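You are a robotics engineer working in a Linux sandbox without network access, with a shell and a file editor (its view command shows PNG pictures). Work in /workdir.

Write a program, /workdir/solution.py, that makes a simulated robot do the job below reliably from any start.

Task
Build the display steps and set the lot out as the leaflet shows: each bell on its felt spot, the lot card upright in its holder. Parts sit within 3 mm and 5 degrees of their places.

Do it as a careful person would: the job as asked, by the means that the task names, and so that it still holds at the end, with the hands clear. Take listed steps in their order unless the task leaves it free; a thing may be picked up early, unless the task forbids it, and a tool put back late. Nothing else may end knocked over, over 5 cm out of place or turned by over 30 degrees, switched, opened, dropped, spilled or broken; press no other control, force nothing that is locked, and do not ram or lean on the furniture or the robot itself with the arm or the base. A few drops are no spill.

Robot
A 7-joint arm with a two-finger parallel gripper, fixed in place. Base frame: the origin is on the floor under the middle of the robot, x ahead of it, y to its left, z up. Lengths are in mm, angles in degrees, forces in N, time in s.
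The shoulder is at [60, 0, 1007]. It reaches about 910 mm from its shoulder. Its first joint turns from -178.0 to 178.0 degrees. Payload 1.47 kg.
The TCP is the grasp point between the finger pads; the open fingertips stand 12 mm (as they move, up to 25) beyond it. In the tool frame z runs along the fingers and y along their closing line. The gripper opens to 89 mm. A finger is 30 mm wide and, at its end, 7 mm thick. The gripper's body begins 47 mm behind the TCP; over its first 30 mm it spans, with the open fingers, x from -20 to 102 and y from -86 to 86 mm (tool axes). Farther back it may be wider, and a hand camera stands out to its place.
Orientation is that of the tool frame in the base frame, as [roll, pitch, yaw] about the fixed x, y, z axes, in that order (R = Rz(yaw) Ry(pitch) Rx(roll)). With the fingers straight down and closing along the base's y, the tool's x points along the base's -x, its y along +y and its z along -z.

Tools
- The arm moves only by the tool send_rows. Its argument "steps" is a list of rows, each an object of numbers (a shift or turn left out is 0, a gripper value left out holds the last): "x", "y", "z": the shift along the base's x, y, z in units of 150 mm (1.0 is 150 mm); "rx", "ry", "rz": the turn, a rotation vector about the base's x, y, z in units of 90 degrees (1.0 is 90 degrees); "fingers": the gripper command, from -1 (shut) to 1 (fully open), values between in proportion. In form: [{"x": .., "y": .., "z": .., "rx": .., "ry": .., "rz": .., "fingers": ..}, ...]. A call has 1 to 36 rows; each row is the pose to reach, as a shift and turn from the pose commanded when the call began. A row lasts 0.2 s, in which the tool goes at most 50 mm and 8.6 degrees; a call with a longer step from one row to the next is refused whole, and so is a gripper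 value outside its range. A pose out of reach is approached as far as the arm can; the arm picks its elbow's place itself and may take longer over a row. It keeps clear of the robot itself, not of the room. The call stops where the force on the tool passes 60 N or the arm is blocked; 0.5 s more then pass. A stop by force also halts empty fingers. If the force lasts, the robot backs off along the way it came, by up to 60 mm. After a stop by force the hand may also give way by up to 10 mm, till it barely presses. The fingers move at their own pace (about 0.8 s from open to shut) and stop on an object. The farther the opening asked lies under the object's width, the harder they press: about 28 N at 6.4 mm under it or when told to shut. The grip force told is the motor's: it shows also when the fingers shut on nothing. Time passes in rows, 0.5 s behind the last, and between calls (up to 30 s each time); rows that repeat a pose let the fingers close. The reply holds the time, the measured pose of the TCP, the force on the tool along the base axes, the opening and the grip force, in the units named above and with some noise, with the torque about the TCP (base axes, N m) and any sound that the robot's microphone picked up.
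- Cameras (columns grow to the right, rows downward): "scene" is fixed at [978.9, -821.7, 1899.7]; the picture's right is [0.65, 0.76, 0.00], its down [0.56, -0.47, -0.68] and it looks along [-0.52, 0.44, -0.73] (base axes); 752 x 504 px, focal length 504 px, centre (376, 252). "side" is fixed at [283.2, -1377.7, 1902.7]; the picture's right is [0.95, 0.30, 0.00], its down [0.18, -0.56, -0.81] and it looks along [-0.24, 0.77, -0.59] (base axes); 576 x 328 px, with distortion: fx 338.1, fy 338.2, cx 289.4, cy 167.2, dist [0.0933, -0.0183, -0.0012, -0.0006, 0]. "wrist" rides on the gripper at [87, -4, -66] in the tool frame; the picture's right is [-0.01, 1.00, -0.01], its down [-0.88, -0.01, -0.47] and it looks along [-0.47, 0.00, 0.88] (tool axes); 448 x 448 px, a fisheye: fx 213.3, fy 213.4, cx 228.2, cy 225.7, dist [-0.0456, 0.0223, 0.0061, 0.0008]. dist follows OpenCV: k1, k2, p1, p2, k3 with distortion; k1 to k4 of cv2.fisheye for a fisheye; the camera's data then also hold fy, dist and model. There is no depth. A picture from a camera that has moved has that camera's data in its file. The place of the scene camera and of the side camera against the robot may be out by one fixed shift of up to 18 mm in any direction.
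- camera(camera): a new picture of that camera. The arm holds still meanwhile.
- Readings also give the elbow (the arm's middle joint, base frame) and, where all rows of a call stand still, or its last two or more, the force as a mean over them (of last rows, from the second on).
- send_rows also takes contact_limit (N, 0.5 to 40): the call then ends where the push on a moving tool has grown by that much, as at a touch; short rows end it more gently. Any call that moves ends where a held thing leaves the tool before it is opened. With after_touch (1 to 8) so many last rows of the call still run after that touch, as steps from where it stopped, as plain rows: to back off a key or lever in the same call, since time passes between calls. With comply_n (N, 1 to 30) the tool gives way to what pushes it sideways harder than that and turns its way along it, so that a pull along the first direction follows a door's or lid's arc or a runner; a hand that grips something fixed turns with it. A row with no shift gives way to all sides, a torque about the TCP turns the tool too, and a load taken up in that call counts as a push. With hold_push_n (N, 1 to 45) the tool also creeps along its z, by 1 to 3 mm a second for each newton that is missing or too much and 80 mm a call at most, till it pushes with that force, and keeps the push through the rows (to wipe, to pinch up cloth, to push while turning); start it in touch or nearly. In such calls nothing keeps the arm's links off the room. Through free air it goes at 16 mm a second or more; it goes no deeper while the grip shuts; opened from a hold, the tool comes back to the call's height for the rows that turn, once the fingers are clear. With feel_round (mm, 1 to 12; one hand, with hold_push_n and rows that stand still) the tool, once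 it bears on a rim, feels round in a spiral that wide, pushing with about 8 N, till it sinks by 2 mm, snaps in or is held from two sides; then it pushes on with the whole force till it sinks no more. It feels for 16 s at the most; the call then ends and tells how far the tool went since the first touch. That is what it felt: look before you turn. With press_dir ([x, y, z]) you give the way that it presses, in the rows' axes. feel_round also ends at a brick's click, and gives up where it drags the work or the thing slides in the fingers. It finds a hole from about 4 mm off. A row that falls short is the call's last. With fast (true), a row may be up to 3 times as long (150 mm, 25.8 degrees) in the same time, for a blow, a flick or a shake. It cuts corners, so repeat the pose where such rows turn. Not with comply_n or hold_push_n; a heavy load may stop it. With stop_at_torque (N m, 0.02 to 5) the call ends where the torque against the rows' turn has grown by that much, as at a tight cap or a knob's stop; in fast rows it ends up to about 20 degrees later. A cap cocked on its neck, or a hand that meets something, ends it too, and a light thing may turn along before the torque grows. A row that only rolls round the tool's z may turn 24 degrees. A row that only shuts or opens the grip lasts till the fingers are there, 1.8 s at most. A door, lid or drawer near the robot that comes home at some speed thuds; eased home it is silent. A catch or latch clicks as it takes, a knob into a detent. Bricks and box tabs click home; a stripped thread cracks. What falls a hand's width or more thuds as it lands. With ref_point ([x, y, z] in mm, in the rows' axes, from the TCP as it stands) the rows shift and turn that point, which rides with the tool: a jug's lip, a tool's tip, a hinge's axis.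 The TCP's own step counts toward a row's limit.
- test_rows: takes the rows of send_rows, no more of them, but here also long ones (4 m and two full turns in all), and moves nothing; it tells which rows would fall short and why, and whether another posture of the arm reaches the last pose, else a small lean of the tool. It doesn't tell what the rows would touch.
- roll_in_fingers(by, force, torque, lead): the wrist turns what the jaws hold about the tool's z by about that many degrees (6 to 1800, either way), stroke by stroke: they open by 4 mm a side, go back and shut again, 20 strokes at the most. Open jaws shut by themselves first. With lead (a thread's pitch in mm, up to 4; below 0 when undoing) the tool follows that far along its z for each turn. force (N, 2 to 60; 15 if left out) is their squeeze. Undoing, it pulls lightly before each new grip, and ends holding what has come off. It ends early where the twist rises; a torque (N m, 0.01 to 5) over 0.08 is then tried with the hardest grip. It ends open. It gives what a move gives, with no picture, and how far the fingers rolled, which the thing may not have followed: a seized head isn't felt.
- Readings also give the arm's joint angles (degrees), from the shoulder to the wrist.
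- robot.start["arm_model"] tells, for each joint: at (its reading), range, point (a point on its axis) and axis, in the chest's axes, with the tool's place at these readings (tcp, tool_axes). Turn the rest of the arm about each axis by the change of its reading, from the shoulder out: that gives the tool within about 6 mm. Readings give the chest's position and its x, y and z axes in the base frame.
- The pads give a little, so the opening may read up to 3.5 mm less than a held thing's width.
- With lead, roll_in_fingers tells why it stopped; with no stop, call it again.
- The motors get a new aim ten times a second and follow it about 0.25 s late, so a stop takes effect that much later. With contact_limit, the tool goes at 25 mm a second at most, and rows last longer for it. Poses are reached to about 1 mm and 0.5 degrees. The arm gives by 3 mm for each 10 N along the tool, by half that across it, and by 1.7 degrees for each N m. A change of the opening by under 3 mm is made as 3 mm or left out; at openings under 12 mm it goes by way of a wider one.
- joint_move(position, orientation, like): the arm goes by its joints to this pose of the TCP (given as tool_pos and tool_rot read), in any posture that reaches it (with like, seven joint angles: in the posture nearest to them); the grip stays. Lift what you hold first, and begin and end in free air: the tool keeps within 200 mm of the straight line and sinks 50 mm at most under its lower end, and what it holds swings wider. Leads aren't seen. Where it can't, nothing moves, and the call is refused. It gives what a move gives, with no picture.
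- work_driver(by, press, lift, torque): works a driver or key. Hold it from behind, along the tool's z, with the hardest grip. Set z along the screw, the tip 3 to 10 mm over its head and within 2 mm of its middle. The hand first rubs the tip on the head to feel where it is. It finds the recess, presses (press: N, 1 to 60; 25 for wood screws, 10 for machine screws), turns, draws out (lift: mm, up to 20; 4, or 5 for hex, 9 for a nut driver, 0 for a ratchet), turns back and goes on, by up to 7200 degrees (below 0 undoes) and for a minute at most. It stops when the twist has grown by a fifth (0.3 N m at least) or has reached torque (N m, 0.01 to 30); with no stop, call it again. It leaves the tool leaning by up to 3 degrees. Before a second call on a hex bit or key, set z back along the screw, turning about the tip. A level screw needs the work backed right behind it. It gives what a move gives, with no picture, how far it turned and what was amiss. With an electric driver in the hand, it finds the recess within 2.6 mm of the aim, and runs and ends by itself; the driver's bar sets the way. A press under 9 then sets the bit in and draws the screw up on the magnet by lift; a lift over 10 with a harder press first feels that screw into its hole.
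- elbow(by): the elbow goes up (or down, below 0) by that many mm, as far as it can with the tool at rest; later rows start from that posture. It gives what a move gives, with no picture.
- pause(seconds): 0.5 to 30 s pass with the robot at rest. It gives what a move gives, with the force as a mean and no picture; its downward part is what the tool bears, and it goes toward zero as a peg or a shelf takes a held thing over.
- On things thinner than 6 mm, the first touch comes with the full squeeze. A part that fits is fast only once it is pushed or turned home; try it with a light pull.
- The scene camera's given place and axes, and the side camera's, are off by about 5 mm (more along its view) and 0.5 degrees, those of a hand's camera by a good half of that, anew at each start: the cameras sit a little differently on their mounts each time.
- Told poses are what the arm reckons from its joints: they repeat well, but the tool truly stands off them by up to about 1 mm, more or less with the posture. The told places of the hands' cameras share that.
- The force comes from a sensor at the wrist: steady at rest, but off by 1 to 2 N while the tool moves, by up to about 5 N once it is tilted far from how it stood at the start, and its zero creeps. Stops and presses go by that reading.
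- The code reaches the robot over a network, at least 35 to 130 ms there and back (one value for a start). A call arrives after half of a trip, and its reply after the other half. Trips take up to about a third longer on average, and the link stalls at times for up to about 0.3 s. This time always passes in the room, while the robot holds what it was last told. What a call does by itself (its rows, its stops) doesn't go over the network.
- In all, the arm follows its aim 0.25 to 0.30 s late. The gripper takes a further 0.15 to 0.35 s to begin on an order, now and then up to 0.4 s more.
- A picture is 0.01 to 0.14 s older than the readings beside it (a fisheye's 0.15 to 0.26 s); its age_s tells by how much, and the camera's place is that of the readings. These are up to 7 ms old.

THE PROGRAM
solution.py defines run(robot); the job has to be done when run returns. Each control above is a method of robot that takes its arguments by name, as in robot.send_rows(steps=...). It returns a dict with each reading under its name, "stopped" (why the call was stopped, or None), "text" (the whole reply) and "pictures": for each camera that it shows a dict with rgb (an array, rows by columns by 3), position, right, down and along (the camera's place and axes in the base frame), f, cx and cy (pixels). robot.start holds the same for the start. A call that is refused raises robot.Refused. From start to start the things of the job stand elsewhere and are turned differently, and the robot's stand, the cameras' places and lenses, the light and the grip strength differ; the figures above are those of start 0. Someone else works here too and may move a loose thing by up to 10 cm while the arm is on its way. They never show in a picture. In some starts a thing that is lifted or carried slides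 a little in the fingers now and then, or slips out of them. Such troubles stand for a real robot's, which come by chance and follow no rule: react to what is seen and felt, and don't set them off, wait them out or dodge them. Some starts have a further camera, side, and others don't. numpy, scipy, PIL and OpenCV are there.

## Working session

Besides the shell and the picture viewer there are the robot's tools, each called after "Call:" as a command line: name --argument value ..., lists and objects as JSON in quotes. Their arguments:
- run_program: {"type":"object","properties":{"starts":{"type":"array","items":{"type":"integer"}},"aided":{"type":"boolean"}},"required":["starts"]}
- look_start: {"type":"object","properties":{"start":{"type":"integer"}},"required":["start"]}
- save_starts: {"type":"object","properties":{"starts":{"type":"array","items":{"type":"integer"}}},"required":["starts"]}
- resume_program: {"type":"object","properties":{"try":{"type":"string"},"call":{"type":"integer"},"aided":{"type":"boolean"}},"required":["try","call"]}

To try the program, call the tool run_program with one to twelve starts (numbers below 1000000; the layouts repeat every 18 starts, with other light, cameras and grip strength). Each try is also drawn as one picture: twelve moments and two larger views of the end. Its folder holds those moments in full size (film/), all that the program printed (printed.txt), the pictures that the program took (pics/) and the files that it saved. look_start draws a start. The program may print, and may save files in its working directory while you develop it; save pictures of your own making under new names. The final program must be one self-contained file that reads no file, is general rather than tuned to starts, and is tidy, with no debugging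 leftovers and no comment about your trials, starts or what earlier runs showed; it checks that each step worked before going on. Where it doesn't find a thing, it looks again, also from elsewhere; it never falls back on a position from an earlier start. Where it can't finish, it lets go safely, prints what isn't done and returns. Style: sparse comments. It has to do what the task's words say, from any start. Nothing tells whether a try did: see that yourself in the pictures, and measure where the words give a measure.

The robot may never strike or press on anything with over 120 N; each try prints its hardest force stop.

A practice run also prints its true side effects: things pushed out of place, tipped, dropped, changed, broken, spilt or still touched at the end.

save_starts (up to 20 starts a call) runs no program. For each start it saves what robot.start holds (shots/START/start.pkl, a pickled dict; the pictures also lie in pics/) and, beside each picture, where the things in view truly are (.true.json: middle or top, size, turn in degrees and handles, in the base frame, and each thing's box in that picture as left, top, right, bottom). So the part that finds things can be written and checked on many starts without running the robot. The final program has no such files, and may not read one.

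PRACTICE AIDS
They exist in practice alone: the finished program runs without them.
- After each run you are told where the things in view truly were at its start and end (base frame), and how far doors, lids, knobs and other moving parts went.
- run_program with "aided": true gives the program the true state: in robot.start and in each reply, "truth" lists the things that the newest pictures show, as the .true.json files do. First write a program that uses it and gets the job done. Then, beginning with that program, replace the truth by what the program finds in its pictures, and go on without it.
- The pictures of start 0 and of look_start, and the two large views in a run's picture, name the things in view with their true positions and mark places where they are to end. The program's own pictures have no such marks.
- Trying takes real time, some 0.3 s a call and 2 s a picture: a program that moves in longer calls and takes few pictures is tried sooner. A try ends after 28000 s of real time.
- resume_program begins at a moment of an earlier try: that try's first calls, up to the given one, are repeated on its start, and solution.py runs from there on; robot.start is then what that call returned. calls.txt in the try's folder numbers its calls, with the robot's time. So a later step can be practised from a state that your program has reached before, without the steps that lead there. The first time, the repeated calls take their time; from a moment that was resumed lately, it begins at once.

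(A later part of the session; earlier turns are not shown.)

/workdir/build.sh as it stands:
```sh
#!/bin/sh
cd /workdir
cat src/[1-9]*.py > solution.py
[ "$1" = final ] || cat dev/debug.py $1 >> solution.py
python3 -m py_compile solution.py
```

Call:
run_program --starts '[8,14,15,52]'

```text
start 8: the program ran to its end; ended at 566 s after 408 calls; force stops 0; side effects: none; picture: runs/032_start8/film.png
truly, at the start (base frame, mm): display board middle [516.0, 159.0, 751.0], turned 36.0 degrees; stepped cheek middle [774.0, -37.0, 803.0], turned -127.0 degrees; stepped cheek middle [803.0, 1.0, 803.0], turned 53.0 degrees; slotted brace middle [447.0, 517.0, 768.0], turned 133.0 degrees; display tread middle [296.0, 381.0, 756.0], turned 133.0 degrees; display tread middle [349.0, 432.0, 756.0], turned 136.0 degrees; display tread middle [415.0, 471.0, 756.0], turned 138.0 degrees; brass knob bell middle [654.0, -79.0, 766.0], turned -17.0 degrees; nickel knob bell middle [694.0, -175.0, 766.0], turned -154.0 degrees; copper knob bell middle [754.0, -169.0, 766.0], turned -77.0 degrees; blue enamel bell middle [621.0, -116.0, 775.0], turned -19.0 degrees; red enamel bell middle [802.0, -178.0, 775.0], turned -11.0 degrees; green enamel bell middle [657.0, -144.0, 775.0], turned -53.0 degrees; tall nickel bell middle [669.0, -12.0, 786.0], turned -137.0 degrees; tall copper bell middle [752.0, -225.0, 786.0], turned 55.0 degrees; tall brass bell middle [753.0, -89.0, 786.0], turned -65.0 degrees
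truly, at the end (base frame, mm): display board middle [515.0, 159.0, 751.0], turned 36.0 degrees; stepped cheek middle [434.0, 128.0, 834.0], turned 36.0 degrees; stepped cheek middle [803.0, 1.0, 803.0], turned 53.0 degrees; slotted brace middle [447.0, 517.0, 768.0], turned 133.0 degrees; display tread middle [296.0, 381.0, 756.0], turned 133.0 degrees; display tread middle [349.0, 432.0, 756.0], turned 136.0 degrees; display tread middle [415.0, 471.0, 756.0], turned 138.0 degrees; brass knob bell middle [654.0, -79.0, 766.0], turned -17.0 degrees; nickel knob bell middle [694.0, -175.0, 766.0], turned -154.0 degrees; copper knob bell middle [754.0, -169.0, 766.0], turned -77.0 degrees; blue enamel bell middle [621.0, -116.0, 775.0], turned -19.0 degrees; red enamel bell middle [802.0, -178.0, 775.0], turned -11.0 degrees; green enamel bell middle [657.0, -144.0, 775.0], turned -53.0 degrees; tall nickel bell middle [669.0, -12.0, 786.0], turned -137.0 degrees; tall copper bell middle [752.0, -225.0, 786.0], turned 55.0 degrees; tall brass bell middle [753.0, -89.0, 786.0], turned -65.0 degrees
{'A': [99, 17, 10, 5, 1, 3], 'B': [3, 9, 10, 1, 3, 4], 'C': [3, 7, 8, 1, 1, 3]}

start 14: the program ran to its end; ended at 547 s after 398 calls; force stops 0; side effects: none; picture: runs/032_start14/film.png
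truly, at the start (base frame, mm): display board middle [483.0, 297.0, 743.0], turned 140.0 degrees; stepped cheek middle [735.0, 132.0, 794.0], turned -121.0 degrees; stepped cheek middle [759.0, 172.0, 794.0], turned -121.0 degrees; slotted brace middle [275.0, 589.0, 760.0], turned 147.0 degrees; display tread middle [172.0, 417.0, 748.0], turned -28.0 degrees; display tread middle [202.0, 485.0, 748.0], turned 147.0 degrees; display tread middle [241.0, 546.0, 748.0], turned 147.0 degrees; brass knob bell middle [732.0, 10.0, 757.0], turned -125.0 degrees; nickel knob bell middle [718.0, -50.0, 757.0], turned -104.0 degrees; copper knob bell middle [562.0, 49.0, 757.0], turned 46.0 degrees; blue enamel bell middle [682.0, -8.0, 767.0], turned 124.0 degrees; red enamel bell middle [645.0, 84.0, 767.0], turned -22.0 degrees; green enamel bell middle [621.0, 16.0, 767.0], turned 164.0 degrees; tall nickel bell middle [775.0, 36.0, 777.0], turned 52.0 degrees; tall copper bell middle [612.0, 126.0, 777.0], turned 128.0 degrees; tall brass bell middle [695.0, 62.0, 777.0], turned 130.0 degrees
truly, at the end (base frame, mm): display board middle [485.0, 304.0, 743.0], turned 143.0 degrees; stepped cheek middle [537.0, 238.0, 824.0], turned 143.0 degrees; stepped cheek middle [759.0, 172.0, 794.0], turned -121.0 degrees; slotted brace middle [275.0, 589.0, 760.0], turned 147.0 degrees; display tread middle [172.0, 417.0, 748.0], turned -28.0 degrees; display tread middle [202.0, 485.0, 748.0], turned 147.0 degrees; display tread middle [241.0, 546.0, 748.0], turned 147.0 degrees; brass knob bell middle [732.0, 10.0, 757.0], turned -125.0 degrees; nickel knob bell middle [718.0, -50.0, 757.0], turned -104.0 degrees; copper knob bell middle [562.0, 49.0, 757.0], turned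 46.0 degrees; blue enamel bell middle [682.0, -8.0, 767.0], turned 124.0 degrees; red enamel bell middle [645.0, 84.0, 767.0], turned -22.0 degrees; green enamel bell middle [621.0, 16.0, 767.0], turned 164.0 degrees; tall nickel bell middle [775.0, 36.0, 777.0], turned 52.0 degrees; tall copper bell middle [612.0, 126.0, 777.0], turned 128.0 degrees; tall brass bell middle [695.0, 62.0, 777.0], turned 130.0 degrees
{'A': [5, 3, 1, 3, 8, 2], 'B': [12, 14, 1, 3, 10, 23], 'C': [4, 14, 2, 6, 1, 2]}

start 15: the program ran to its end; ended at 493 s after 350 calls; force stops 0; side effects: none; picture: runs/032_start15/film.png
truly, at the start (base frame, mm): display board middle [531.0, 158.0, 758.0], turned 77.0 degrees; stepped cheek middle [738.0, -46.0, 808.0], turned -128.0 degrees; stepped cheek middle [766.0, -10.0, 808.0], turned -128.0 degrees; slotted brace middle [398.0, 498.0, 774.0], turned 140.0 degrees; display tread middle [270.0, 352.0, 763.0], turned 140.0 degrees; display tread middle [315.0, 406.0, 763.0], turned -41.0 degrees; display tread middle [360.0, 460.0, 763.0], turned 140.0 degrees; brass knob bell middle [714.0, -127.0, 772.0], turned -75.0 degrees; nickel knob bell middle [554.0, -102.0, 772.0], turned -164.0 degrees; copper knob bell middle [728.0, -198.0, 772.0], turned 109.0 degrees; blue enamel bell middle [616.0, -99.0, 781.0], turned 136.0 degrees; red enamel bell middle [780.0, -149.0, 781.0], turned 85.0 degrees; green enamel bell middle [680.0, -181.0, 781.0], turned -39.0 degrees; tall nickel bell middle [635.0, -150.0, 791.0], turned 130.0 degrees; tall copper bell middle [629.0, -38.0, 791.0], turned 142.0 degrees; tall brass bell middle [687.0, -65.0, 791.0], turned 103.0 degrees
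truly, at the end (base frame, mm): display board middle [529.0, 157.0, 758.0], turned 76.0 degrees; stepped cheek middle [490.0, 86.0, 838.0], turned 76.0 degrees; stepped cheek middle [766.0, -10.0, 808.0], turned -128.0 degrees; slotted brace middle [398.0, 498.0, 774.0], turned 140.0 degrees; display tread middle [270.0, 352.0, 763.0], turned 140.0 degrees; display tread middle [315.0, 406.0, 763.0], turned -41.0 degrees; display tread middle [360.0, 460.0, 763.0], turned 140.0 degrees; brass knob bell middle [714.0, -127.0, 772.0], turned -75.0 degrees; nickel knob bell middle [554.0, -102.0, 772.0], turned -164.0 degrees; copper knob bell middle [728.0, -198.0, 772.0], turned 109.0 degrees; blue enamel bell middle [616.0, -99.0, 781.0], turned 136.0 degrees; red enamel bell middle [780.0, -149.0, 781.0], turned 85.0 degrees; green enamel bell middle [680.0, -181.0, 781.0], turned -39.0 degrees; tall nickel bell middle [635.0, -150.0, 791.0], turned 130.0 degrees; tall copper bell middle [629.0, -38.0, 791.0], turned 142.0 degrees; tall brass bell middle [687.0, -65.0, 791.0], turned 103.0 degrees
{'A': [9, 1, 4, 1, 1, 10], 'B': [6, 8, 1, 8, 3, 8], 'C': [8, 2, 8, 1, 7, 6]}

start 52: the program ran to its end; ended at 339 s after 185 calls; force stops 0; side effects: none; picture: runs/032_start52/film.png
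truly, at the start (base frame, mm): display board middle [449.0, 229.0, 760.0], turned -131.0 degrees; stepped cheek middle [745.0, 154.0, 809.0], turned -120.0 degrees; stepped cheek middle [767.0, 192.0, 809.0], turned -120.0 degrees; slotted brace middle [283.0, 594.0, 776.0], turned 141.0 degrees; display tread middle [175.0, 446.0, 765.0], turned 140.0 degrees; display tread middle [203.0, 504.0, 765.0], turned 141.0 degrees; display tread middle [246.0, 557.0, 765.0], turned 141.0 degrees; brass knob bell middle [656.0, 60.0, 774.0], turned -51.0 degrees; nickel knob bell middle [705.0, 19.0, 774.0], turned -135.0 degrees; copper knob bell middle [609.0, 73.0, 774.0], turned -58.0 degrees; blue enamel bell middle [643.0, 109.0, 783.0], turned -136.0 degrees; red enamel bell middle [701.0, 63.0, 783.0], turned 43.0 degrees; green enamel bell middle [756.0, -17.0, 783.0], turned -66.0 degrees; tall nickel bell middle [711.0, 112.0, 793.0], turned 30.0 degrees; tall copper bell middle [636.0, 177.0, 793.0], turned 62.0 degrees; tall brass bell middle [780.0, 65.0, 793.0], turned 172.0 degrees
truly, at the end (base frame, mm): display board middle [449.0, 228.0, 760.0], turned -132.0 degrees; stepped cheek middle [517.0, 272.0, 839.0], turned -131.0 degrees; stepped cheek middle [767.0, 192.0, 809.0], turned -120.0 degrees; slotted brace middle [283.0, 594.0, 776.0], turned 141.0 degrees; display tread middle [175.0, 446.0, 765.0], turned 140.0 degrees; display tread middle [203.0, 504.0, 765.0], turned 141.0 degrees; display tread middle [246.0, 557.0, 765.0], turned 141.0 degrees; brass knob bell middle [656.0, 60.0, 774.0], turned -51.0 degrees; nickel knob bell middle [705.0, 19.0, 774.0], turned -135.0 degrees; copper knob bell middle [609.0, 73.0, 774.0], turned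 -58.0 degrees; blue enamel bell middle [643.0, 109.0, 783.0], turned -136.0 degrees; red enamel bell middle [701.0, 63.0, 783.0], turned 43.0 degrees; green enamel bell middle [756.0, -17.0, 783.0], turned -66.0 degrees; tall nickel bell middle [711.0, 112.0, 793.0], turned 30.0 degrees; tall copper bell middle [636.0, 177.0, 793.0], turned 62.0 degrees; tall brass bell middle [780.0, 65.0, 793.0], turned 172.0 degrees
{'A': [1, 1, 2, 2, 2, 1], 'B': [1, 1, 1, 1, 3, 2], 'C': [1, 1, 1, 1, 1, 1]}
```

```bash
cd /workdir && ./build.sh final && python3 dev/lint.py; awk 'length>128' solution.py | cut -c1-60; ./build.sh; rm -rf out/src_033; cp -r src out/src_033
```

```text
unused local seen_from focal
long 934 129
1663 lines
    Pose((11.4, CHEEK_Y + RISERS[2], STEPS[2] - TENON), turn
```

Call:
run_program --starts '[82,83,84,85,86,87,88,89,94,95]'

```text
start 82: the program ran to its end; ended at 842 s after 631 calls; force stops 0; side effects: none; picture: runs/033_start82/film.png
truly, at the start (base frame, mm): display board middle [547.0, 83.0, 758.0], turned -170.0 degrees; stepped cheek middle [793.0, -125.0, 809.0], turned -153.0 degrees; stepped cheek middle [835.0, -103.0, 809.0], turned -153.0 degrees; slotted brace middle [513.0, 472.0, 775.0], turned 109.0 degrees; display tread middle [323.0, 411.0, 763.0], turned 109.0 degrees; display tread middle [387.0, 427.0, 763.0], turned 109.0 degrees; display tread middle [457.0, 453.0, 763.0], turned 110.0 degrees; brass knob bell middle [665.0, -218.0, 773.0], turned 124.0 degrees; nickel knob bell middle [715.0, -193.0, 773.0], turned -113.0 degrees; copper knob bell middle [639.0, -148.0, 773.0], turned 107.0 degrees; blue enamel bell middle [776.0, -222.0, 782.0], turned -94.0 degrees; red enamel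 bell middle [695.0, -121.0, 782.0], turned -134.0 degrees; green enamel bell middle [617.0, -88.0, 782.0], turned -90.0 degrees; tall nickel bell middle [709.0, -54.0, 792.0], turned 94.0 degrees; tall copper bell middle [759.0, -140.0, 792.0], turned -141.0 degrees; tall brass bell middle [699.0, -261.0, 792.0], turned -124.0 degrees
truly, at the end (base frame, mm): display board middle [547.0, 83.0, 758.0], turned -170.0 degrees; stepped cheek middle [632.0, 77.0, 807.0], turned -170.0 degrees; stepped cheek middle [470.0, 47.0, 807.0], turned -170.0 degrees; slotted brace middle [564.0, -7.0, 830.0], turned 10.0 degrees; display tread middle [541.0, 116.0, 793.0], turned 11.0 degrees; display tread middle [551.0, 62.0, 826.0], turned 11.0 degrees; display tread middle [561.0, 8.0, 859.0], turned 10.0 degrees; brass knob bell middle [591.0, 125.0, 819.0], turned -120.0 degrees; nickel knob bell middle [540.0, 115.0, 819.0], turned 2.0 degrees; copper knob bell middle [491.0, 106.0, 819.0], turned -137.0 degrees; blue enamel bell middle [601.0, 70.0, 861.0], turned -158.0 degrees; red enamel bell middle [551.0, 62.0, 861.0], turned -19.0 degrees; green enamel bell middle [501.0, 52.0, 861.0], turned 70.0 degrees; tall nickel bell middle [611.0, 17.0, 905.0], turned 104.0 degrees; tall copper bell middle [561.0, 7.0, 905.0], turned -130.0 degrees; tall brass bell middle [510.0, -1.0, 905.0], turned -113.0 degrees
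The steps are built and the lot is set out.

start 83: the program ran to its end; ended at 905 s after 649 calls; force stops 0; side effects: none; picture: runs/033_start83/film.png
truly, at the start (base frame, mm): display board middle [435.0, 352.0, 755.0], turned -23.0 degrees; stepped cheek middle [736.0, 273.0, 808.0], turned -123.0 degrees; stepped cheek middle [761.0, 313.0, 808.0], turned -123.0 degrees; slotted brace middle [241.0, 675.0, 773.0], turned 154.0 degrees; display tread middle [147.0, 495.0, 761.0], turned 157.0 degrees; display tread middle [179.0, 561.0, 761.0], turned 154.0 degrees; display tread middle [212.0, 627.0, 761.0], turned 154.0 degrees; brass knob bell middle [616.0, 154.0, 770.0], turned 133.0 degrees; nickel knob bell middle [687.0, 135.0, 770.0], turned 128.0 degrees; copper knob bell middle [620.0, 215.0, 770.0], turned -143.0 degrees; blue enamel bell middle [773.0, 194.0, 780.0], turned -139.0 degrees; red enamel bell middle [734.0, 83.0, 780.0], turned 61.0 degrees; green enamel bell middle [566.0, 184.0, 780.0], turned -154.0 degrees; tall nickel bell middle [632.0, 266.0, 790.0], turned 81.0 degrees; tall copper bell middle [701.0, 250.0, 790.0], turned 103.0 degrees; tall brass bell middle [713.0, 183.0, 790.0], turned 17.0 degrees
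truly, at the end (base frame, mm): display board middle [435.0, 352.0, 755.0], turned -23.0 degrees; stepped cheek middle [366.0, 405.0, 806.0], turned -23.0 degrees; stepped cheek middle [521.0, 340.0, 806.0], turned -23.0 degrees; slotted brace middle [471.0, 438.0, 829.0], turned -23.0 degrees; display tread middle [421.0, 322.0, 791.0], turned -23.0 degrees; display tread middle [444.0, 373.0, 825.0], turned -23.0 degrees; display tread middle [466.0, 424.0, 858.0], turned -23.0 degrees; brass knob bell middle [374.0, 342.0, 817.0], turned 6.0 degrees; nickel knob bell middle [423.0, 322.0, 817.0], turned 1.0 degrees; copper knob bell middle [470.0, 302.0, 817.0], turned 90.0 degrees; blue enamel bell middle [395.0, 392.0, 860.0], turned -102.0 degrees; red enamel bell middle [444.0, 373.0, 860.0], turned -52.0 degrees; green enamel bell middle [491.0, 353.0, 860.0], turned 78.0 degrees; tall nickel bell middle [417.0, 444.0, 905.0], turned 104.0 degrees; tall copper bell middle [465.0, 425.0, 905.0], turned 95.0 degrees; tall brass bell middle [513.0, 404.0, 905.0], turned 9.0 degrees
Setting the nickel knob: the nickel knob is not where it was.
The steps are built and the lot is set out.

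start 84: the program ran to its end; ended at 824 s after 630 calls; force stops 0; side effects: none; picture: runs/033_start84/film.png
truly, at the start (base frame, mm): display board middle [435.0, 165.0, 761.0], turned -125.0 degrees; stepped cheek middle [687.0, -1.0, 812.0], turned -132.0 degrees; stepped cheek middle [718.0, 34.0, 812.0], turned -132.0 degrees; slotted brace middle [382.0, 506.0, 778.0], turned 108.0 degrees; display tread middle [195.0, 449.0, 767.0], turned -69.0 degrees; display tread middle [262.0, 471.0, 767.0], turned 108.0 degrees; display tread middle [338.0, 490.0, 767.0], turned 107.0 degrees; brass knob bell middle [667.0, -55.0, 776.0], turned 113.0 degrees; nickel knob bell middle [526.0, -71.0, 776.0], turned -158.0 degrees; copper knob bell middle [666.0, -169.0, 776.0], turned -22.0 degrees; blue enamel bell middle [558.0, -104.0, 785.0], turned -69.0 degrees; red enamel bell middle [579.0, -29.0, 785.0], turned 63.0 degrees; green enamel bell middle [725.0, -92.0, 785.0], turned -42.0 degrees; tall nickel bell middle [620.0, -150.0, 795.0], turned 166.0 degrees; tall copper bell middle [656.0, -104.0, 795.0], turned 112.0 degrees; tall brass bell middle [569.0, 27.0, 795.0], turned 145.0 degrees
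truly, at the end (base frame, mm): display board middle [436.0, 165.0, 761.0], turned -125.0 degrees; stepped cheek middle [499.0, 219.0, 810.0], turned -125.0 degrees; stepped cheek middle [407.0, 87.0, 810.0], turned -125.0 degrees; slotted brace middle [510.0, 113.0, 832.0], turned 55.0 degrees; display tread middle [409.0, 183.0, 795.0], turned -125.0 degrees; display tread middle [453.0, 153.0, 828.0], turned 55.0 degrees; display tread middle [498.0, 122.0, 861.0], turned 55.0 degrees; brass knob bell middle [438.0, 225.0, 821.0], turned -102.0 degrees; nickel knob bell middle [409.0, 183.0, 821.0], turned 2.0 degrees; copper knob bell middle [381.0, 143.0, 821.0], turned 138.0 degrees; blue enamel bell middle [482.0, 194.0, 863.0], turned 106.0 degrees; red enamel bell middle [454.0, 153.0, 863.0], turned -152.0 degrees; green enamel bell middle [425.0, 112.0, 863.0], turned 118.0 degrees; tall nickel bell middle [524.0, 163.0, 905.0], turned -169.0 degrees; tall copper bell middle [496.0, 123.0, 905.0], turned 152.0 degrees; tall brass bell middle [468.0, 82.0, 905.0], turned 170.0 degrees
The steps are built and the lot is set out.

start 85: the program ran to its end; ended at 885 s after 656 calls; force stops 0; side effects: none; picture: runs/033_start85/film.png
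truly, at the start (base frame, mm): display board middle [532.0, 232.0, 758.0], turned -147.0 degrees; stepped cheek middle [783.0, 71.0, 809.0], turned -123.0 degrees; stepped cheek middle [809.0, 111.0, 809.0], turned -123.0 degrees; slotted brace middle [427.0, 616.0, 775.0], turned 127.0 degrees; display tread middle [265.0, 498.0, 763.0], turned 127.0 degrees; display tread middle [333.0, 533.0, 763.0], turned 127.0 degrees; display tread middle [384.0, 594.0, 763.0], turned 129.0 degrees; brass knob bell middle [637.0, -26.0, 773.0], turned -43.0 degrees; nickel knob bell middle [669.0, -58.0, 773.0], turned 22.0 degrees; copper knob bell middle [689.0, 27.0, 773.0], turned 38.0 degrees; blue enamel bell middle [728.0, -87.0, 782.0], turned -152.0 degrees; red enamel bell middle [784.0, -131.0, 782.0], turned 166.0 degrees; green enamel bell middle [773.0, -24.0, 782.0], turned -21.0 degrees; tall nickel bell middle [823.0, -27.0, 792.0], turned 163.0 degrees; tall copper bell middle [743.0, 43.0, 792.0], turned 86.0 degrees; tall brass bell middle [678.0, 82.0, 792.0], turned 10.0 degrees
truly, at the end (base frame, mm): display board middle [532.0, 232.0, 758.0], turned -147.0 degrees; stepped cheek middle [613.0, 258.0, 807.0], turned -147.0 degrees; stepped cheek middle [474.0, 169.0, 807.0], turned -147.0 degrees; slotted brace middle [582.0, 154.0, 830.0], turned 33.0 degrees; display tread middle [514.0, 260.0, 793.0], turned 33.0 degrees; display tread middle [544.0, 214.0, 826.0], turned 33.0 degrees; display tread middle [574.0, 168.0, 860.0], turned 33.0 degrees; brass knob bell middle [558.0, 288.0, 819.0], turned 126.0 degrees; nickel knob bell middle [515.0, 259.0, 819.0], turned 144.0 degrees; copper knob bell middle [472.0, 233.0, 819.0], turned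 161.0 degrees; blue enamel bell middle [587.0, 242.0, 861.0], turned -4.0 degrees; red enamel bell middle [544.0, 214.0, 861.0], turned 124.0 degrees; green enamel bell middle [502.0, 186.0, 861.0], turned 107.0 degrees; tall nickel bell middle [616.0, 196.0, 905.0], turned -179.0 degrees; tall copper bell middle [573.0, 168.0, 905.0], turned 104.0 degrees; tall brass bell middle [531.0, 140.0, 905.0], turned 29.0 degrees
Setting the blue enamel: the part slipped out of the fingers.
The steps are built and the lot is set out.

start 86: the program ran to its end; ended at 931 s after 689 calls; force stops 0; side effects: none; picture: runs/033_start86/film.png
truly, at the start (base frame, mm): display board middle [483.0, 297.0, 743.0], turned 140.0 degrees; stepped cheek middle [735.0, 132.0, 794.0], turned -121.0 degrees; stepped cheek middle [759.0, 172.0, 794.0], turned -121.0 degrees; slotted brace middle [275.0, 589.0, 760.0], turned 147.0 degrees; display tread middle [172.0, 417.0, 748.0], turned -28.0 degrees; display tread middle [202.0, 485.0, 748.0], turned 147.0 degrees; display tread middle [241.0, 546.0, 748.0], turned 147.0 degrees; brass knob bell middle [732.0, 10.0, 757.0], turned -125.0 degrees; nickel knob bell middle [718.0, -50.0, 757.0], turned -104.0 degrees; copper knob bell middle [562.0, 49.0, 757.0], turned 46.0 degrees; blue enamel bell middle [682.0, -8.0, 767.0], turned 124.0 degrees; red enamel bell middle [645.0, 84.0, 767.0], turned -22.0 degrees; green enamel bell middle [621.0, 16.0, 767.0], turned 164.0 degrees; tall nickel bell middle [775.0, 36.0, 777.0], turned 52.0 degrees; tall copper bell middle [612.0, 126.0, 777.0], turned 128.0 degrees; tall brass bell middle [695.0, 62.0, 777.0], turned 130.0 degrees
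truly, at the end (base frame, mm): display board middle [483.0, 297.0, 743.0], turned 141.0 degrees; stepped cheek middle [533.0, 228.0, 792.0], turned 141.0 degrees; stepped cheek middle [406.0, 332.0, 792.0], turned 141.0 degrees; slotted brace middle [425.0, 226.0, 815.0], turned -39.0 degrees; display tread middle [504.0, 322.0, 777.0], turned 141.0 degrees; display tread middle [470.0, 281.0, 811.0], turned -39.0 degrees; display tread middle [436.0, 238.0, 844.0], turned -39.0 degrees; brass knob bell middle [544.0, 290.0, 803.0], turned -74.0 degrees; nickel knob bell middle [503.0, 321.0, 803.0], turned -54.0 degrees; copper knob bell middle [465.0, 354.0, 803.0], turned 102.0 degrees; blue enamel bell middle [508.0, 248.0, 846.0], turned 174.0 degrees; red enamel bell middle [469.0, 279.0, 846.0], turned 14.0 degrees; green enamel bell middle [430.0, 312.0, 846.0], turned -146.0 degrees; tall nickel bell middle [474.0, 205.0, 889.0], turned 73.0 degrees; tall copper bell middle [435.0, 237.0, 889.0], turned 107.0 degrees; tall brass bell middle [396.0, 270.0, 889.0], turned 120.0 degrees
Setting the tread: the part slipped out of the fingers.
Setting the blue enamel: the part slipped out of the fingers.
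The steps are built and the lot is set out.

start 87: the program ran to its end; ended at 829 s after 638 calls; force stops 0; side effects: none; picture: runs/033_start87/film.png
truly, at the start (base frame, mm): display board middle [531.0, 158.0, 758.0], turned 77.0 degrees; stepped cheek middle [738.0, -46.0, 808.0], turned -128.0 degrees; stepped cheek middle [766.0, -10.0, 808.0], turned -128.0 degrees; slotted brace middle [398.0, 498.0, 774.0], turned 140.0 degrees; display tread middle [270.0, 352.0, 763.0], turned 140.0 degrees; display tread middle [315.0, 406.0, 763.0], turned -41.0 degrees; display tread middle [360.0, 460.0, 763.0], turned 140.0 degrees; brass knob bell middle [714.0, -127.0, 772.0], turned -75.0 degrees; nickel knob bell middle [554.0, -102.0, 772.0], turned -164.0 degrees; copper knob bell middle [728.0, -198.0, 772.0], turned 109.0 degrees; blue enamel bell middle [616.0, -99.0, 781.0], turned 136.0 degrees; red enamel bell middle [780.0, -149.0, 781.0], turned 85.0 degrees; green enamel bell middle [680.0, -181.0, 781.0], turned -39.0 degrees; tall nickel bell middle [635.0, -150.0, 791.0], turned 130.0 degrees; tall copper bell middle [629.0, -38.0, 791.0], turned 142.0 degrees; tall brass bell middle [687.0, -65.0, 791.0], turned 103.0 degrees
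truly, at the end (base frame, mm): display board middle [531.0, 158.0, 758.0], turned 77.0 degrees; stepped cheek middle [493.0, 85.0, 806.0], turned 77.0 degrees; stepped cheek middle [530.0, 241.0, 806.0], turned 76.0 degrees; slotted brace middle [445.0, 179.0, 828.0], turned 77.0 degrees; display tread middle [563.0, 151.0, 792.0], turned 77.0 degrees; display tread middle [512.0, 164.0, 824.0], turned -103.0 degrees; display tread middle [459.0, 176.0, 856.0], turned 76.0 degrees; brass knob bell middle [552.0, 104.0, 817.0], turned -73.0 degrees; nickel knob bell middle [563.0, 151.0, 817.0], turned -162.0 degrees; copper knob bell middle [575.0, 199.0, 817.0], turned 110.0 degrees; blue enamel bell middle [500.0, 116.0, 858.0], turned 138.0 degrees; red enamel bell middle [511.0, 164.0, 858.0], turned -93.0 degrees; green enamel bell middle [522.0, 211.0, 858.0], turned -37.0 degrees; tall nickel bell middle [448.0, 127.0, 900.0], turned 161.0 degrees; tall copper bell middle [460.0, 176.0, 900.0], turned -171.0 degrees; tall brass bell middle [470.0, 223.0, 900.0], turned 150.0 degrees
The steps are built and the lot is set out.

start 88: the program ran to its end; ended at 818 s after 626 calls; force stops 0; side effects: none; picture: runs/033_start88/film.png
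truly, at the start (base frame, mm): display board middle [449.0, 229.0, 760.0], turned -131.0 degrees; stepped cheek middle [745.0, 154.0, 809.0], turned -120.0 degrees; stepped cheek middle [767.0, 192.0, 809.0], turned -120.0 degrees; slotted brace middle [283.0, 594.0, 776.0], turned 141.0 degrees; display tread middle [175.0, 446.0, 765.0], turned 140.0 degrees; display tread middle [203.0, 504.0, 765.0], turned 141.0 degrees; display tread middle [246.0, 557.0, 765.0], turned 141.0 degrees; brass knob bell middle [656.0, 60.0, 774.0], turned -51.0 degrees; nickel knob bell middle [705.0, 19.0, 774.0], turned -135.0 degrees; copper knob bell middle [609.0, 73.0, 774.0], turned -58.0 degrees; blue enamel bell middle [643.0, 109.0, 783.0], turned -136.0 degrees; red enamel bell middle [701.0, 63.0, 783.0], turned 43.0 degrees; green enamel bell middle [756.0, -17.0, 783.0], turned -66.0 degrees; tall nickel bell middle [711.0, 112.0, 793.0], turned 30.0 degrees; tall copper bell middle [636.0, 177.0, 793.0], turned 62.0 degrees; tall brass bell middle [780.0, 65.0, 793.0], turned 172.0 degrees
truly, at the end (base frame, mm): display board middle [448.0, 229.0, 760.0], turned -131.0 degrees; stepped cheek middle [514.0, 274.0, 807.0], turned -131.0 degrees; stepped cheek middle [412.0, 157.0, 807.0], turned -131.0 degrees; slotted brace middle [514.0, 171.0, 828.0], turned 49.0 degrees; display tread middle [425.0, 249.0, 793.0], turned 49.0 degrees; display tread middle [464.0, 215.0, 825.0], turned 49.0 degrees; display tread middle [503.0, 182.0, 856.0], turned 49.0 degrees; brass knob bell middle [456.0, 285.0, 818.0], turned 88.0 degrees; nickel knob bell middle [425.0, 249.0, 818.0], turned 4.0 degrees; copper knob bell middle [393.0, 213.0, 818.0], turned 65.0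 degrees; blue enamel bell middle [496.0, 251.0, 858.0], turned -12.0 degrees; red enamel bell middle [464.0, 215.0, 858.0], turned -178.0 degrees; green enamel bell middle [432.0, 179.0, 858.0], turned 73.0 degrees; tall nickel bell middle [535.0, 218.0, 899.0], turned 49.0 degrees; tall copper bell middle [503.0, 182.0, 899.0], turned 81.0 degrees; tall brass bell middle [472.0, 145.0, 899.0], turned -154.0 degrees
The steps are built and the lot is set out.

start 89: the program ran to its end; ended at 1001 s after 756 calls; force stops 0; side effects: none; picture: runs/033_start89/film.png
truly, at the start (base frame, mm): display board middle [483.0, 278.0, 747.0], turned 158.0 degrees; stepped cheek middle [736.0, 116.0, 796.0], turned -135.0 degrees; stepped cheek middle [768.0, 148.0, 796.0], turned -135.0 degrees; slotted brace middle [360.0, 634.0, 763.0], turned 128.0 degrees; display tread middle [205.0, 520.0, 752.0], turned 128.0 degrees; display tread middle [260.0, 562.0, 752.0], turned 128.0 degrees; display tread middle [315.0, 605.0, 752.0], turned 128.0 degrees; brass knob bell middle [767.0, 33.0, 761.0], turned 109.0 degrees; nickel knob bell middle [641.0, 77.0, 761.0], turned -58.0 degrees; copper knob bell middle [641.0, -9.0, 761.0], turned 134.0 degrees; blue enamel bell middle [602.0, 29.0, 770.0], turned -71.0 degrees; red enamel bell middle [578.0, 91.0, 770.0], turned 151.0 degrees; green enamel bell middle [680.0, -49.0, 770.0], turned 39.0 degrees; tall nickel bell middle [703.0, 39.0, 780.0], turned -46.0 degrees; tall copper bell middle [608.0, 136.0, 780.0], turned -174.0 degrees; tall brass bell middle [694.0, 104.0, 780.0], turned 104.0 degrees
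truly, at the end (base frame, mm): display board middle [483.0, 278.0, 747.0], turned 158.0 degrees; stepped cheek middle [548.0, 228.0, 795.0], turned 157.0 degrees; stepped cheek middle [402.0, 288.0, 795.0], turned 157.0 degrees; slotted brace middle [449.0, 195.0, 816.0], turned -22.0 degrees; display tread middle [496.0, 307.0, 780.0], turned -22.0 degrees; display tread middle [476.0, 258.0, 812.0], turned -23.0 degrees; display tread middle [456.0, 209.0, 845.0], turned -22.0 degrees; brass knob bell middle [541.0, 286.0, 805.0], turned 176.0 degrees; nickel knob bell middle [496.0, 306.0, 805.0], turned 10.0 degrees; copper knob bell middle [451.0, 325.0, 805.0], turned -159.0 degrees; blue enamel bell middle [521.0, 239.0, 846.0], turned -4.0 degrees; red enamel bell middle [476.0, 257.0, 846.0], turned -112.0 degrees; green enamel bell middle [431.0, 276.0, 846.0], turned 106.0 degrees; tall nickel bell middle [501.0, 190.0, 889.0], turned -24.0 degrees; tall copper bell middle [456.0, 208.0, 889.0], turned -164.0 degrees; tall brass bell middle [409.0, 228.0, 889.0], turned 96.0 degrees
The steps are built and the lot is set out.

start 94: the program ran to its end; ended at 1002 s after 727 calls; force stops 0; side effects: none; picture: runs/033_start94/film.png
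truly, at the start (base frame, mm): display board middle [486.0, 148.0, 751.0], turned 59.0 degrees; stepped cheek middle [684.0, -59.0, 801.0], turned -135.0 degrees; stepped cheek middle [716.0, -27.0, 801.0], turned -135.0 degrees; slotted brace middle [418.0, 472.0, 768.0], turned 122.0 degrees; display tread middle [251.0, 373.0, 756.0], turned 122.0 degrees; display tread middle [310.0, 410.0, 756.0], turned 122.0 degrees; display tread middle [374.0, 456.0, 756.0], turned 119.0 degrees; brass knob bell middle [517.0, -122.0, 765.0], turned 22.0 degrees; nickel knob bell middle [586.0, -110.0, 765.0], turned 70.0 degrees; copper knob bell middle [621.0, -230.0, 765.0], turned -62.0 degrees; blue enamel bell middle [662.0, -162.0, 775.0], turned 172.0 degrees; red enamel bell middle [569.0, -34.0, 775.0], turned 156.0 degrees; green enamel bell middle [559.0, -145.0, 775.0], turned 43.0 degrees; tall nickel bell middle [728.0, -164.0, 785.0], turned 131.0 degrees; tall copper bell middle [669.0, -111.0, 785.0], turned -166.0 degrees; tall brass bell middle [601.0, -175.0, 785.0], turned -60.0 degrees
truly, at the end (base frame, mm): display board middle [487.0, 148.0, 751.0], turned 59.0 degrees; stepped cheek middle [428.0, 90.0, 799.0], turned 59.0 degrees; stepped cheek middle [510.0, 227.0, 799.0], turned 59.0 degrees; slotted brace middle [410.0, 194.0, 821.0], turned 59.0 degrees; display tread middle [515.0, 132.0, 785.0], turned 59.0 degrees; display tread middle [469.0, 159.0, 817.0], turned 59.0 degrees; display tread middle [424.0, 187.0, 850.0], turned 59.0 degrees; brass knob bell middle [489.0, 90.0, 810.0], turned 5.0 degrees; nickel knob bell middle [513.0, 133.0, 810.0], turned 53.0 degrees; copper knob bell middle [540.0, 175.0, 810.0], turned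 -79.0 degrees; blue enamel bell middle [443.0, 117.0, 852.0], turned 118.0 degrees; red enamel bell middle [468.0, 159.0, 852.0], turned 125.0 degrees; green enamel bell middle [494.0, 202.0, 852.0], turned -48.0 degrees; tall nickel bell middle [397.0, 144.0, 894.0], turned 175.0 degrees; tall copper bell middle [423.0, 186.0, 894.0], turned -122.0 degrees; tall brass bell middle [448.0, 228.0, 894.0], turned -16.0 degrees
Setting the tread: the part slipped out of the fingers.
Setting the blue enamel: the part slipped out of the fingers.
Setting the card: the part slipped out of the fingers.
The steps are built and the lot is set out.

start 95: the program ran to its end; ended at 907 s after 656 calls; force stops 0; side effects: none; picture: runs/033_start95/film.png
truly, at the start (base frame, mm): display board middle [477.0, 245.0, 747.0], turned 123.0 degrees; stepped cheek middle [701.0, 19.0, 799.0], turned -132.0 degrees; stepped cheek middle [733.0, 55.0, 799.0], turned -132.0 degrees; slotted brace middle [300.0, 594.0, 764.0], turned 137.0 degrees; display tread middle [159.0, 450.0, 752.0], turned -39.0 degrees; display tread middle [209.0, 503.0, 752.0], turned 137.0 degrees; display tread middle [259.0, 557.0, 752.0], turned 137.0 degrees; brass knob bell middle [715.0, -50.0, 762.0], turned 114.0 degrees; nickel knob bell middle [674.0, -78.0, 762.0], turned -128.0 degrees; copper knob bell middle [605.0, 40.0, 762.0], turned 30.0 degrees; blue enamel bell middle [589.0, -7.0, 771.0], turned -153.0 degrees; red enamel bell middle [521.0, -50.0, 771.0], turned 103.0 degrees; green enamel bell middle [756.0, -79.0, 771.0], turned 25.0 degrees; tall nickel bell middle [646.0, -157.0, 781.0], turned -77.0 degrees; tall copper bell middle [566.0, -70.0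, 781.0], turned 124.0 degrees; tall brass bell middle [656.0, 0.0, 781.0], turned -153.0 degrees
truly, at the end (base frame, mm): display board middle [477.0, 245.0, 747.0], turned 123.0 degrees; stepped cheek middle [504.0, 164.0, 797.0], turned 123.0 degrees; stepped cheek middle [413.0, 304.0, 797.0], turned 123.0 degrees; slotted brace middle [399.0, 195.0, 819.0], turned -57.0 degrees; display tread middle [506.0, 265.0, 782.0], turned 123.0 degrees; display tread middle [459.0, 234.0, 815.0], turned -57.0 degrees; display tread middle [413.0, 204.0, 849.0], turned -57.0 degrees; brass knob bell middle [533.0, 220.0, 808.0], turned 132.0 degrees; nickel knob bell middle [505.0, 263.0, 808.0], turned -95.0 degrees; copper knob bell middle [478.0, 307.0, 808.0], turned 63.0 degrees; blue enamel bell middle [486.0, 191.0, 851.0], turned -118.0 degrees; red enamel bell middle [459.0, 234.0, 851.0], turned 136.0 degrees; green enamel bell middle [431.0, 276.0, 851.0], turned 58.0 degrees; tall nickel bell middle [440.0, 160.0, 895.0], turned -43.0 degrees; tall copper bell middle [413.0, 204.0, 895.0], turned 112.0 degrees; tall brass bell middle [385.0, 246.0, 895.0], turned -57.0 degrees
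The steps are built and the lot is set out.
```

```bash
cd /workdir; python3 dev/rep.py 33 4 | cut -c1-200
```

```text
82 OK ch4 ch5 br6 tr4 tr4 tr4 ta2 ta2 ta2 en2 en2 en2 kn2 kn2 kn2 ca8 | worst 0.9 nickel tall | low 0.65 v13 cheek
83 OK ch4 ch4 br5 tr4 tr4 tr4 ta2 ta2 ta2 en2 en2 en2 kn2 kn2 kn2 ca8 | worst 1.1 copper tall | low 0.64 v117 brass tall 
     c494 Setting the nickel knob: the nickel knob is not where it was.
84 OK ch4 ch6 br6s tr4 tr4 tr4 ta2 ta2 ta2 en2 en2 en2 kn2 kn2 kn2 ca6 | worst 1.6 copper tall | low 0.67 v113 copper tall
85 OK ch4 ch4 br7 tr4 tr4s tr4 ta2 ta2 ta2 en0 en2 en2 en2 kn2 kn2 kn2 ca7 | worst 1.2 green enamel | low 0.67 v85 board 
     c384 Setting the blue enamel: the part slipped out of the fingers.
86 OK ch4s ch4 br4 tr4 tr4 tr0 tr4 ta2 ta2 ta2 en0 en2 en2 en2 kn2 kn2 kn2 ca6 | worst 1.5 nickel knob | low 0.69 v125 brass tall 
     c254 Setting the tread: the part slipped out of the fingers. 
     c411 Setting the blue enamel: the part slipped out of the fingers.
87 OK ch4 ch4 br4 tr4 tr4 tr4 ta2 ta2 ta2 en2 en2 en2n kn2 kn2 kn2 ca8 | worst 0.9 red enamel | low 0.64 v13 cheek 
     c460 bump11.4
88 OK ch4 ch5 br4 tr4 tr4 tr4 ta2 ta2 ta2 en2 en2 en2 kn2 kn2 kn2 ca8 | worst 1.0 blue enamel | low 0.67 v20 cheek
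89 OK ch4 ch4 br5 tr4s tr4 tr4 ta2 ta2nn ta2 en2n en2 en2 kn2 kn2 kn2 ca9 | worst 2.9 card True | low 0.59 v37 cheek 
     c412 bump10.6 
     c422 bump10.6 
     c494 bump10.9
94 OK ch4s ch4 br4 tr0 tr4s tr4 tr4 ta2 ta2 ta2 en0 en2 en2 en2 kn2 kn2 kn2 ca0 ca9 | worst 2.0 nickel knob | low 0.6 v118 card 
     c178 Setting the tread: the part slipped out of the fingers. 
     c410 heard: thud 
     c410 Setting the blue enamel: the part slipped out of the fingers. 
     c638 Setting the card: the part slipped out of the fingers.
95 OK ch4 ch12s br7 tr4 tr4 tr4 ta2 ta2 ta2 en2 en2 en2 kn2 kn2 kn2 ca8 | worst 1.1 nickel tall | low 0.58 v115 brass tall
```

```bash
cd /workdir && ls src dev && wc -l src/* && awk 'length>120 {print FILENAME": "FNR": "length}' src/*.py; grep -n "EASEL" src/*.py; cat build.sh
```

```text
dev:
base0.py
common.py
d.py
debug.py
drops.py
e1.py
ends.py
exp1.py
exp10.py
exp11.py
exp12.py
exp2.py
exp3.py
exp4.py
exp5.py
exp6.py
exp7.py
exp8.py
exp9.py
fin.py
forces.py
hops.py
lint.py
mont.py
refb.py
refine.py
rep.py
restore.py
rp.py
slips.py
sub.py
t1.py
t10.py
t11.py
t12.py
t13.py
t14.py
t15.py
t16.py
t17.py
t18.py
t19.py
t2.py
t20.py
t21.py
t22.py
t23.py
t24.py
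t25.py
t26.py
t27.py
t28.py
t29.py
t3.py
t30.py
t31.py
t32.py
t33.py
t34.py
t35.py
t36.py
t37.py
t38.py
t39.py
t4.py
t40.py
t41.py
t42.py
t43.py
t44.py
t45.py
t46.py
t47.py
t48.py
t5.py
t50.py
t51.py
t52.py
t53.py
t54.py
t55.py
t6.py
t7.py
t8.py
t9.py

src:
10_base.py
20_arm.py
30_models.py
40_vision.py
50_search.py
55_colours.py
60_grasps.py
70_eyes.py
80_job.py
90_run.py
   96 src/10_base.py
  141 src/20_arm.py
  267 src/30_models.py
  159 src/40_vision.py
  154 src/50_search.py
   99 src/55_colours.py
   78 src/60_grasps.py
  220 src/70_eyes.py
  437 src/80_job.py
   12 src/90_run.py
 1663 total
src/30_models.py: 27: 125
src/30_models.py: 29: 122
src/30_models.py: 130: 125
src/30_models.py: 188: 124
src/30_models.py: 202: 121
src/30_models.py: 234: 121
src/40_vision.py: 34: 122
src/40_vision.py: 119: 121
src/50_search.py: 121: 122
src/50_search.py: 130: 121
src/60_grasps.py: 18: 129
src/60_grasps.py: 25: 122
src/80_job.py: 89: 122
src/80_job.py: 210: 123
src/80_job.py: 351: 124
src/80_job.py: 363: 123
src/80_job.py: 380: 123
src/60_grasps.py:17:EASEL = [  # its poses against the top step of the cheeks, from where it can be taken by its faces
src/80_job.py:59:            yield zip(LEANS[:5], LEANS), EDGEWAYS, [board @ Pose(pose.p * scale, pose.R) for pose in EASEL]
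#!/bin/sh
cd /workdir
cat src/[1-9]*.py > solution.py
[ "$1" = final ] || cat dev/debug.py $1 >> solution.py
python3 -m py_compile solution.py
```

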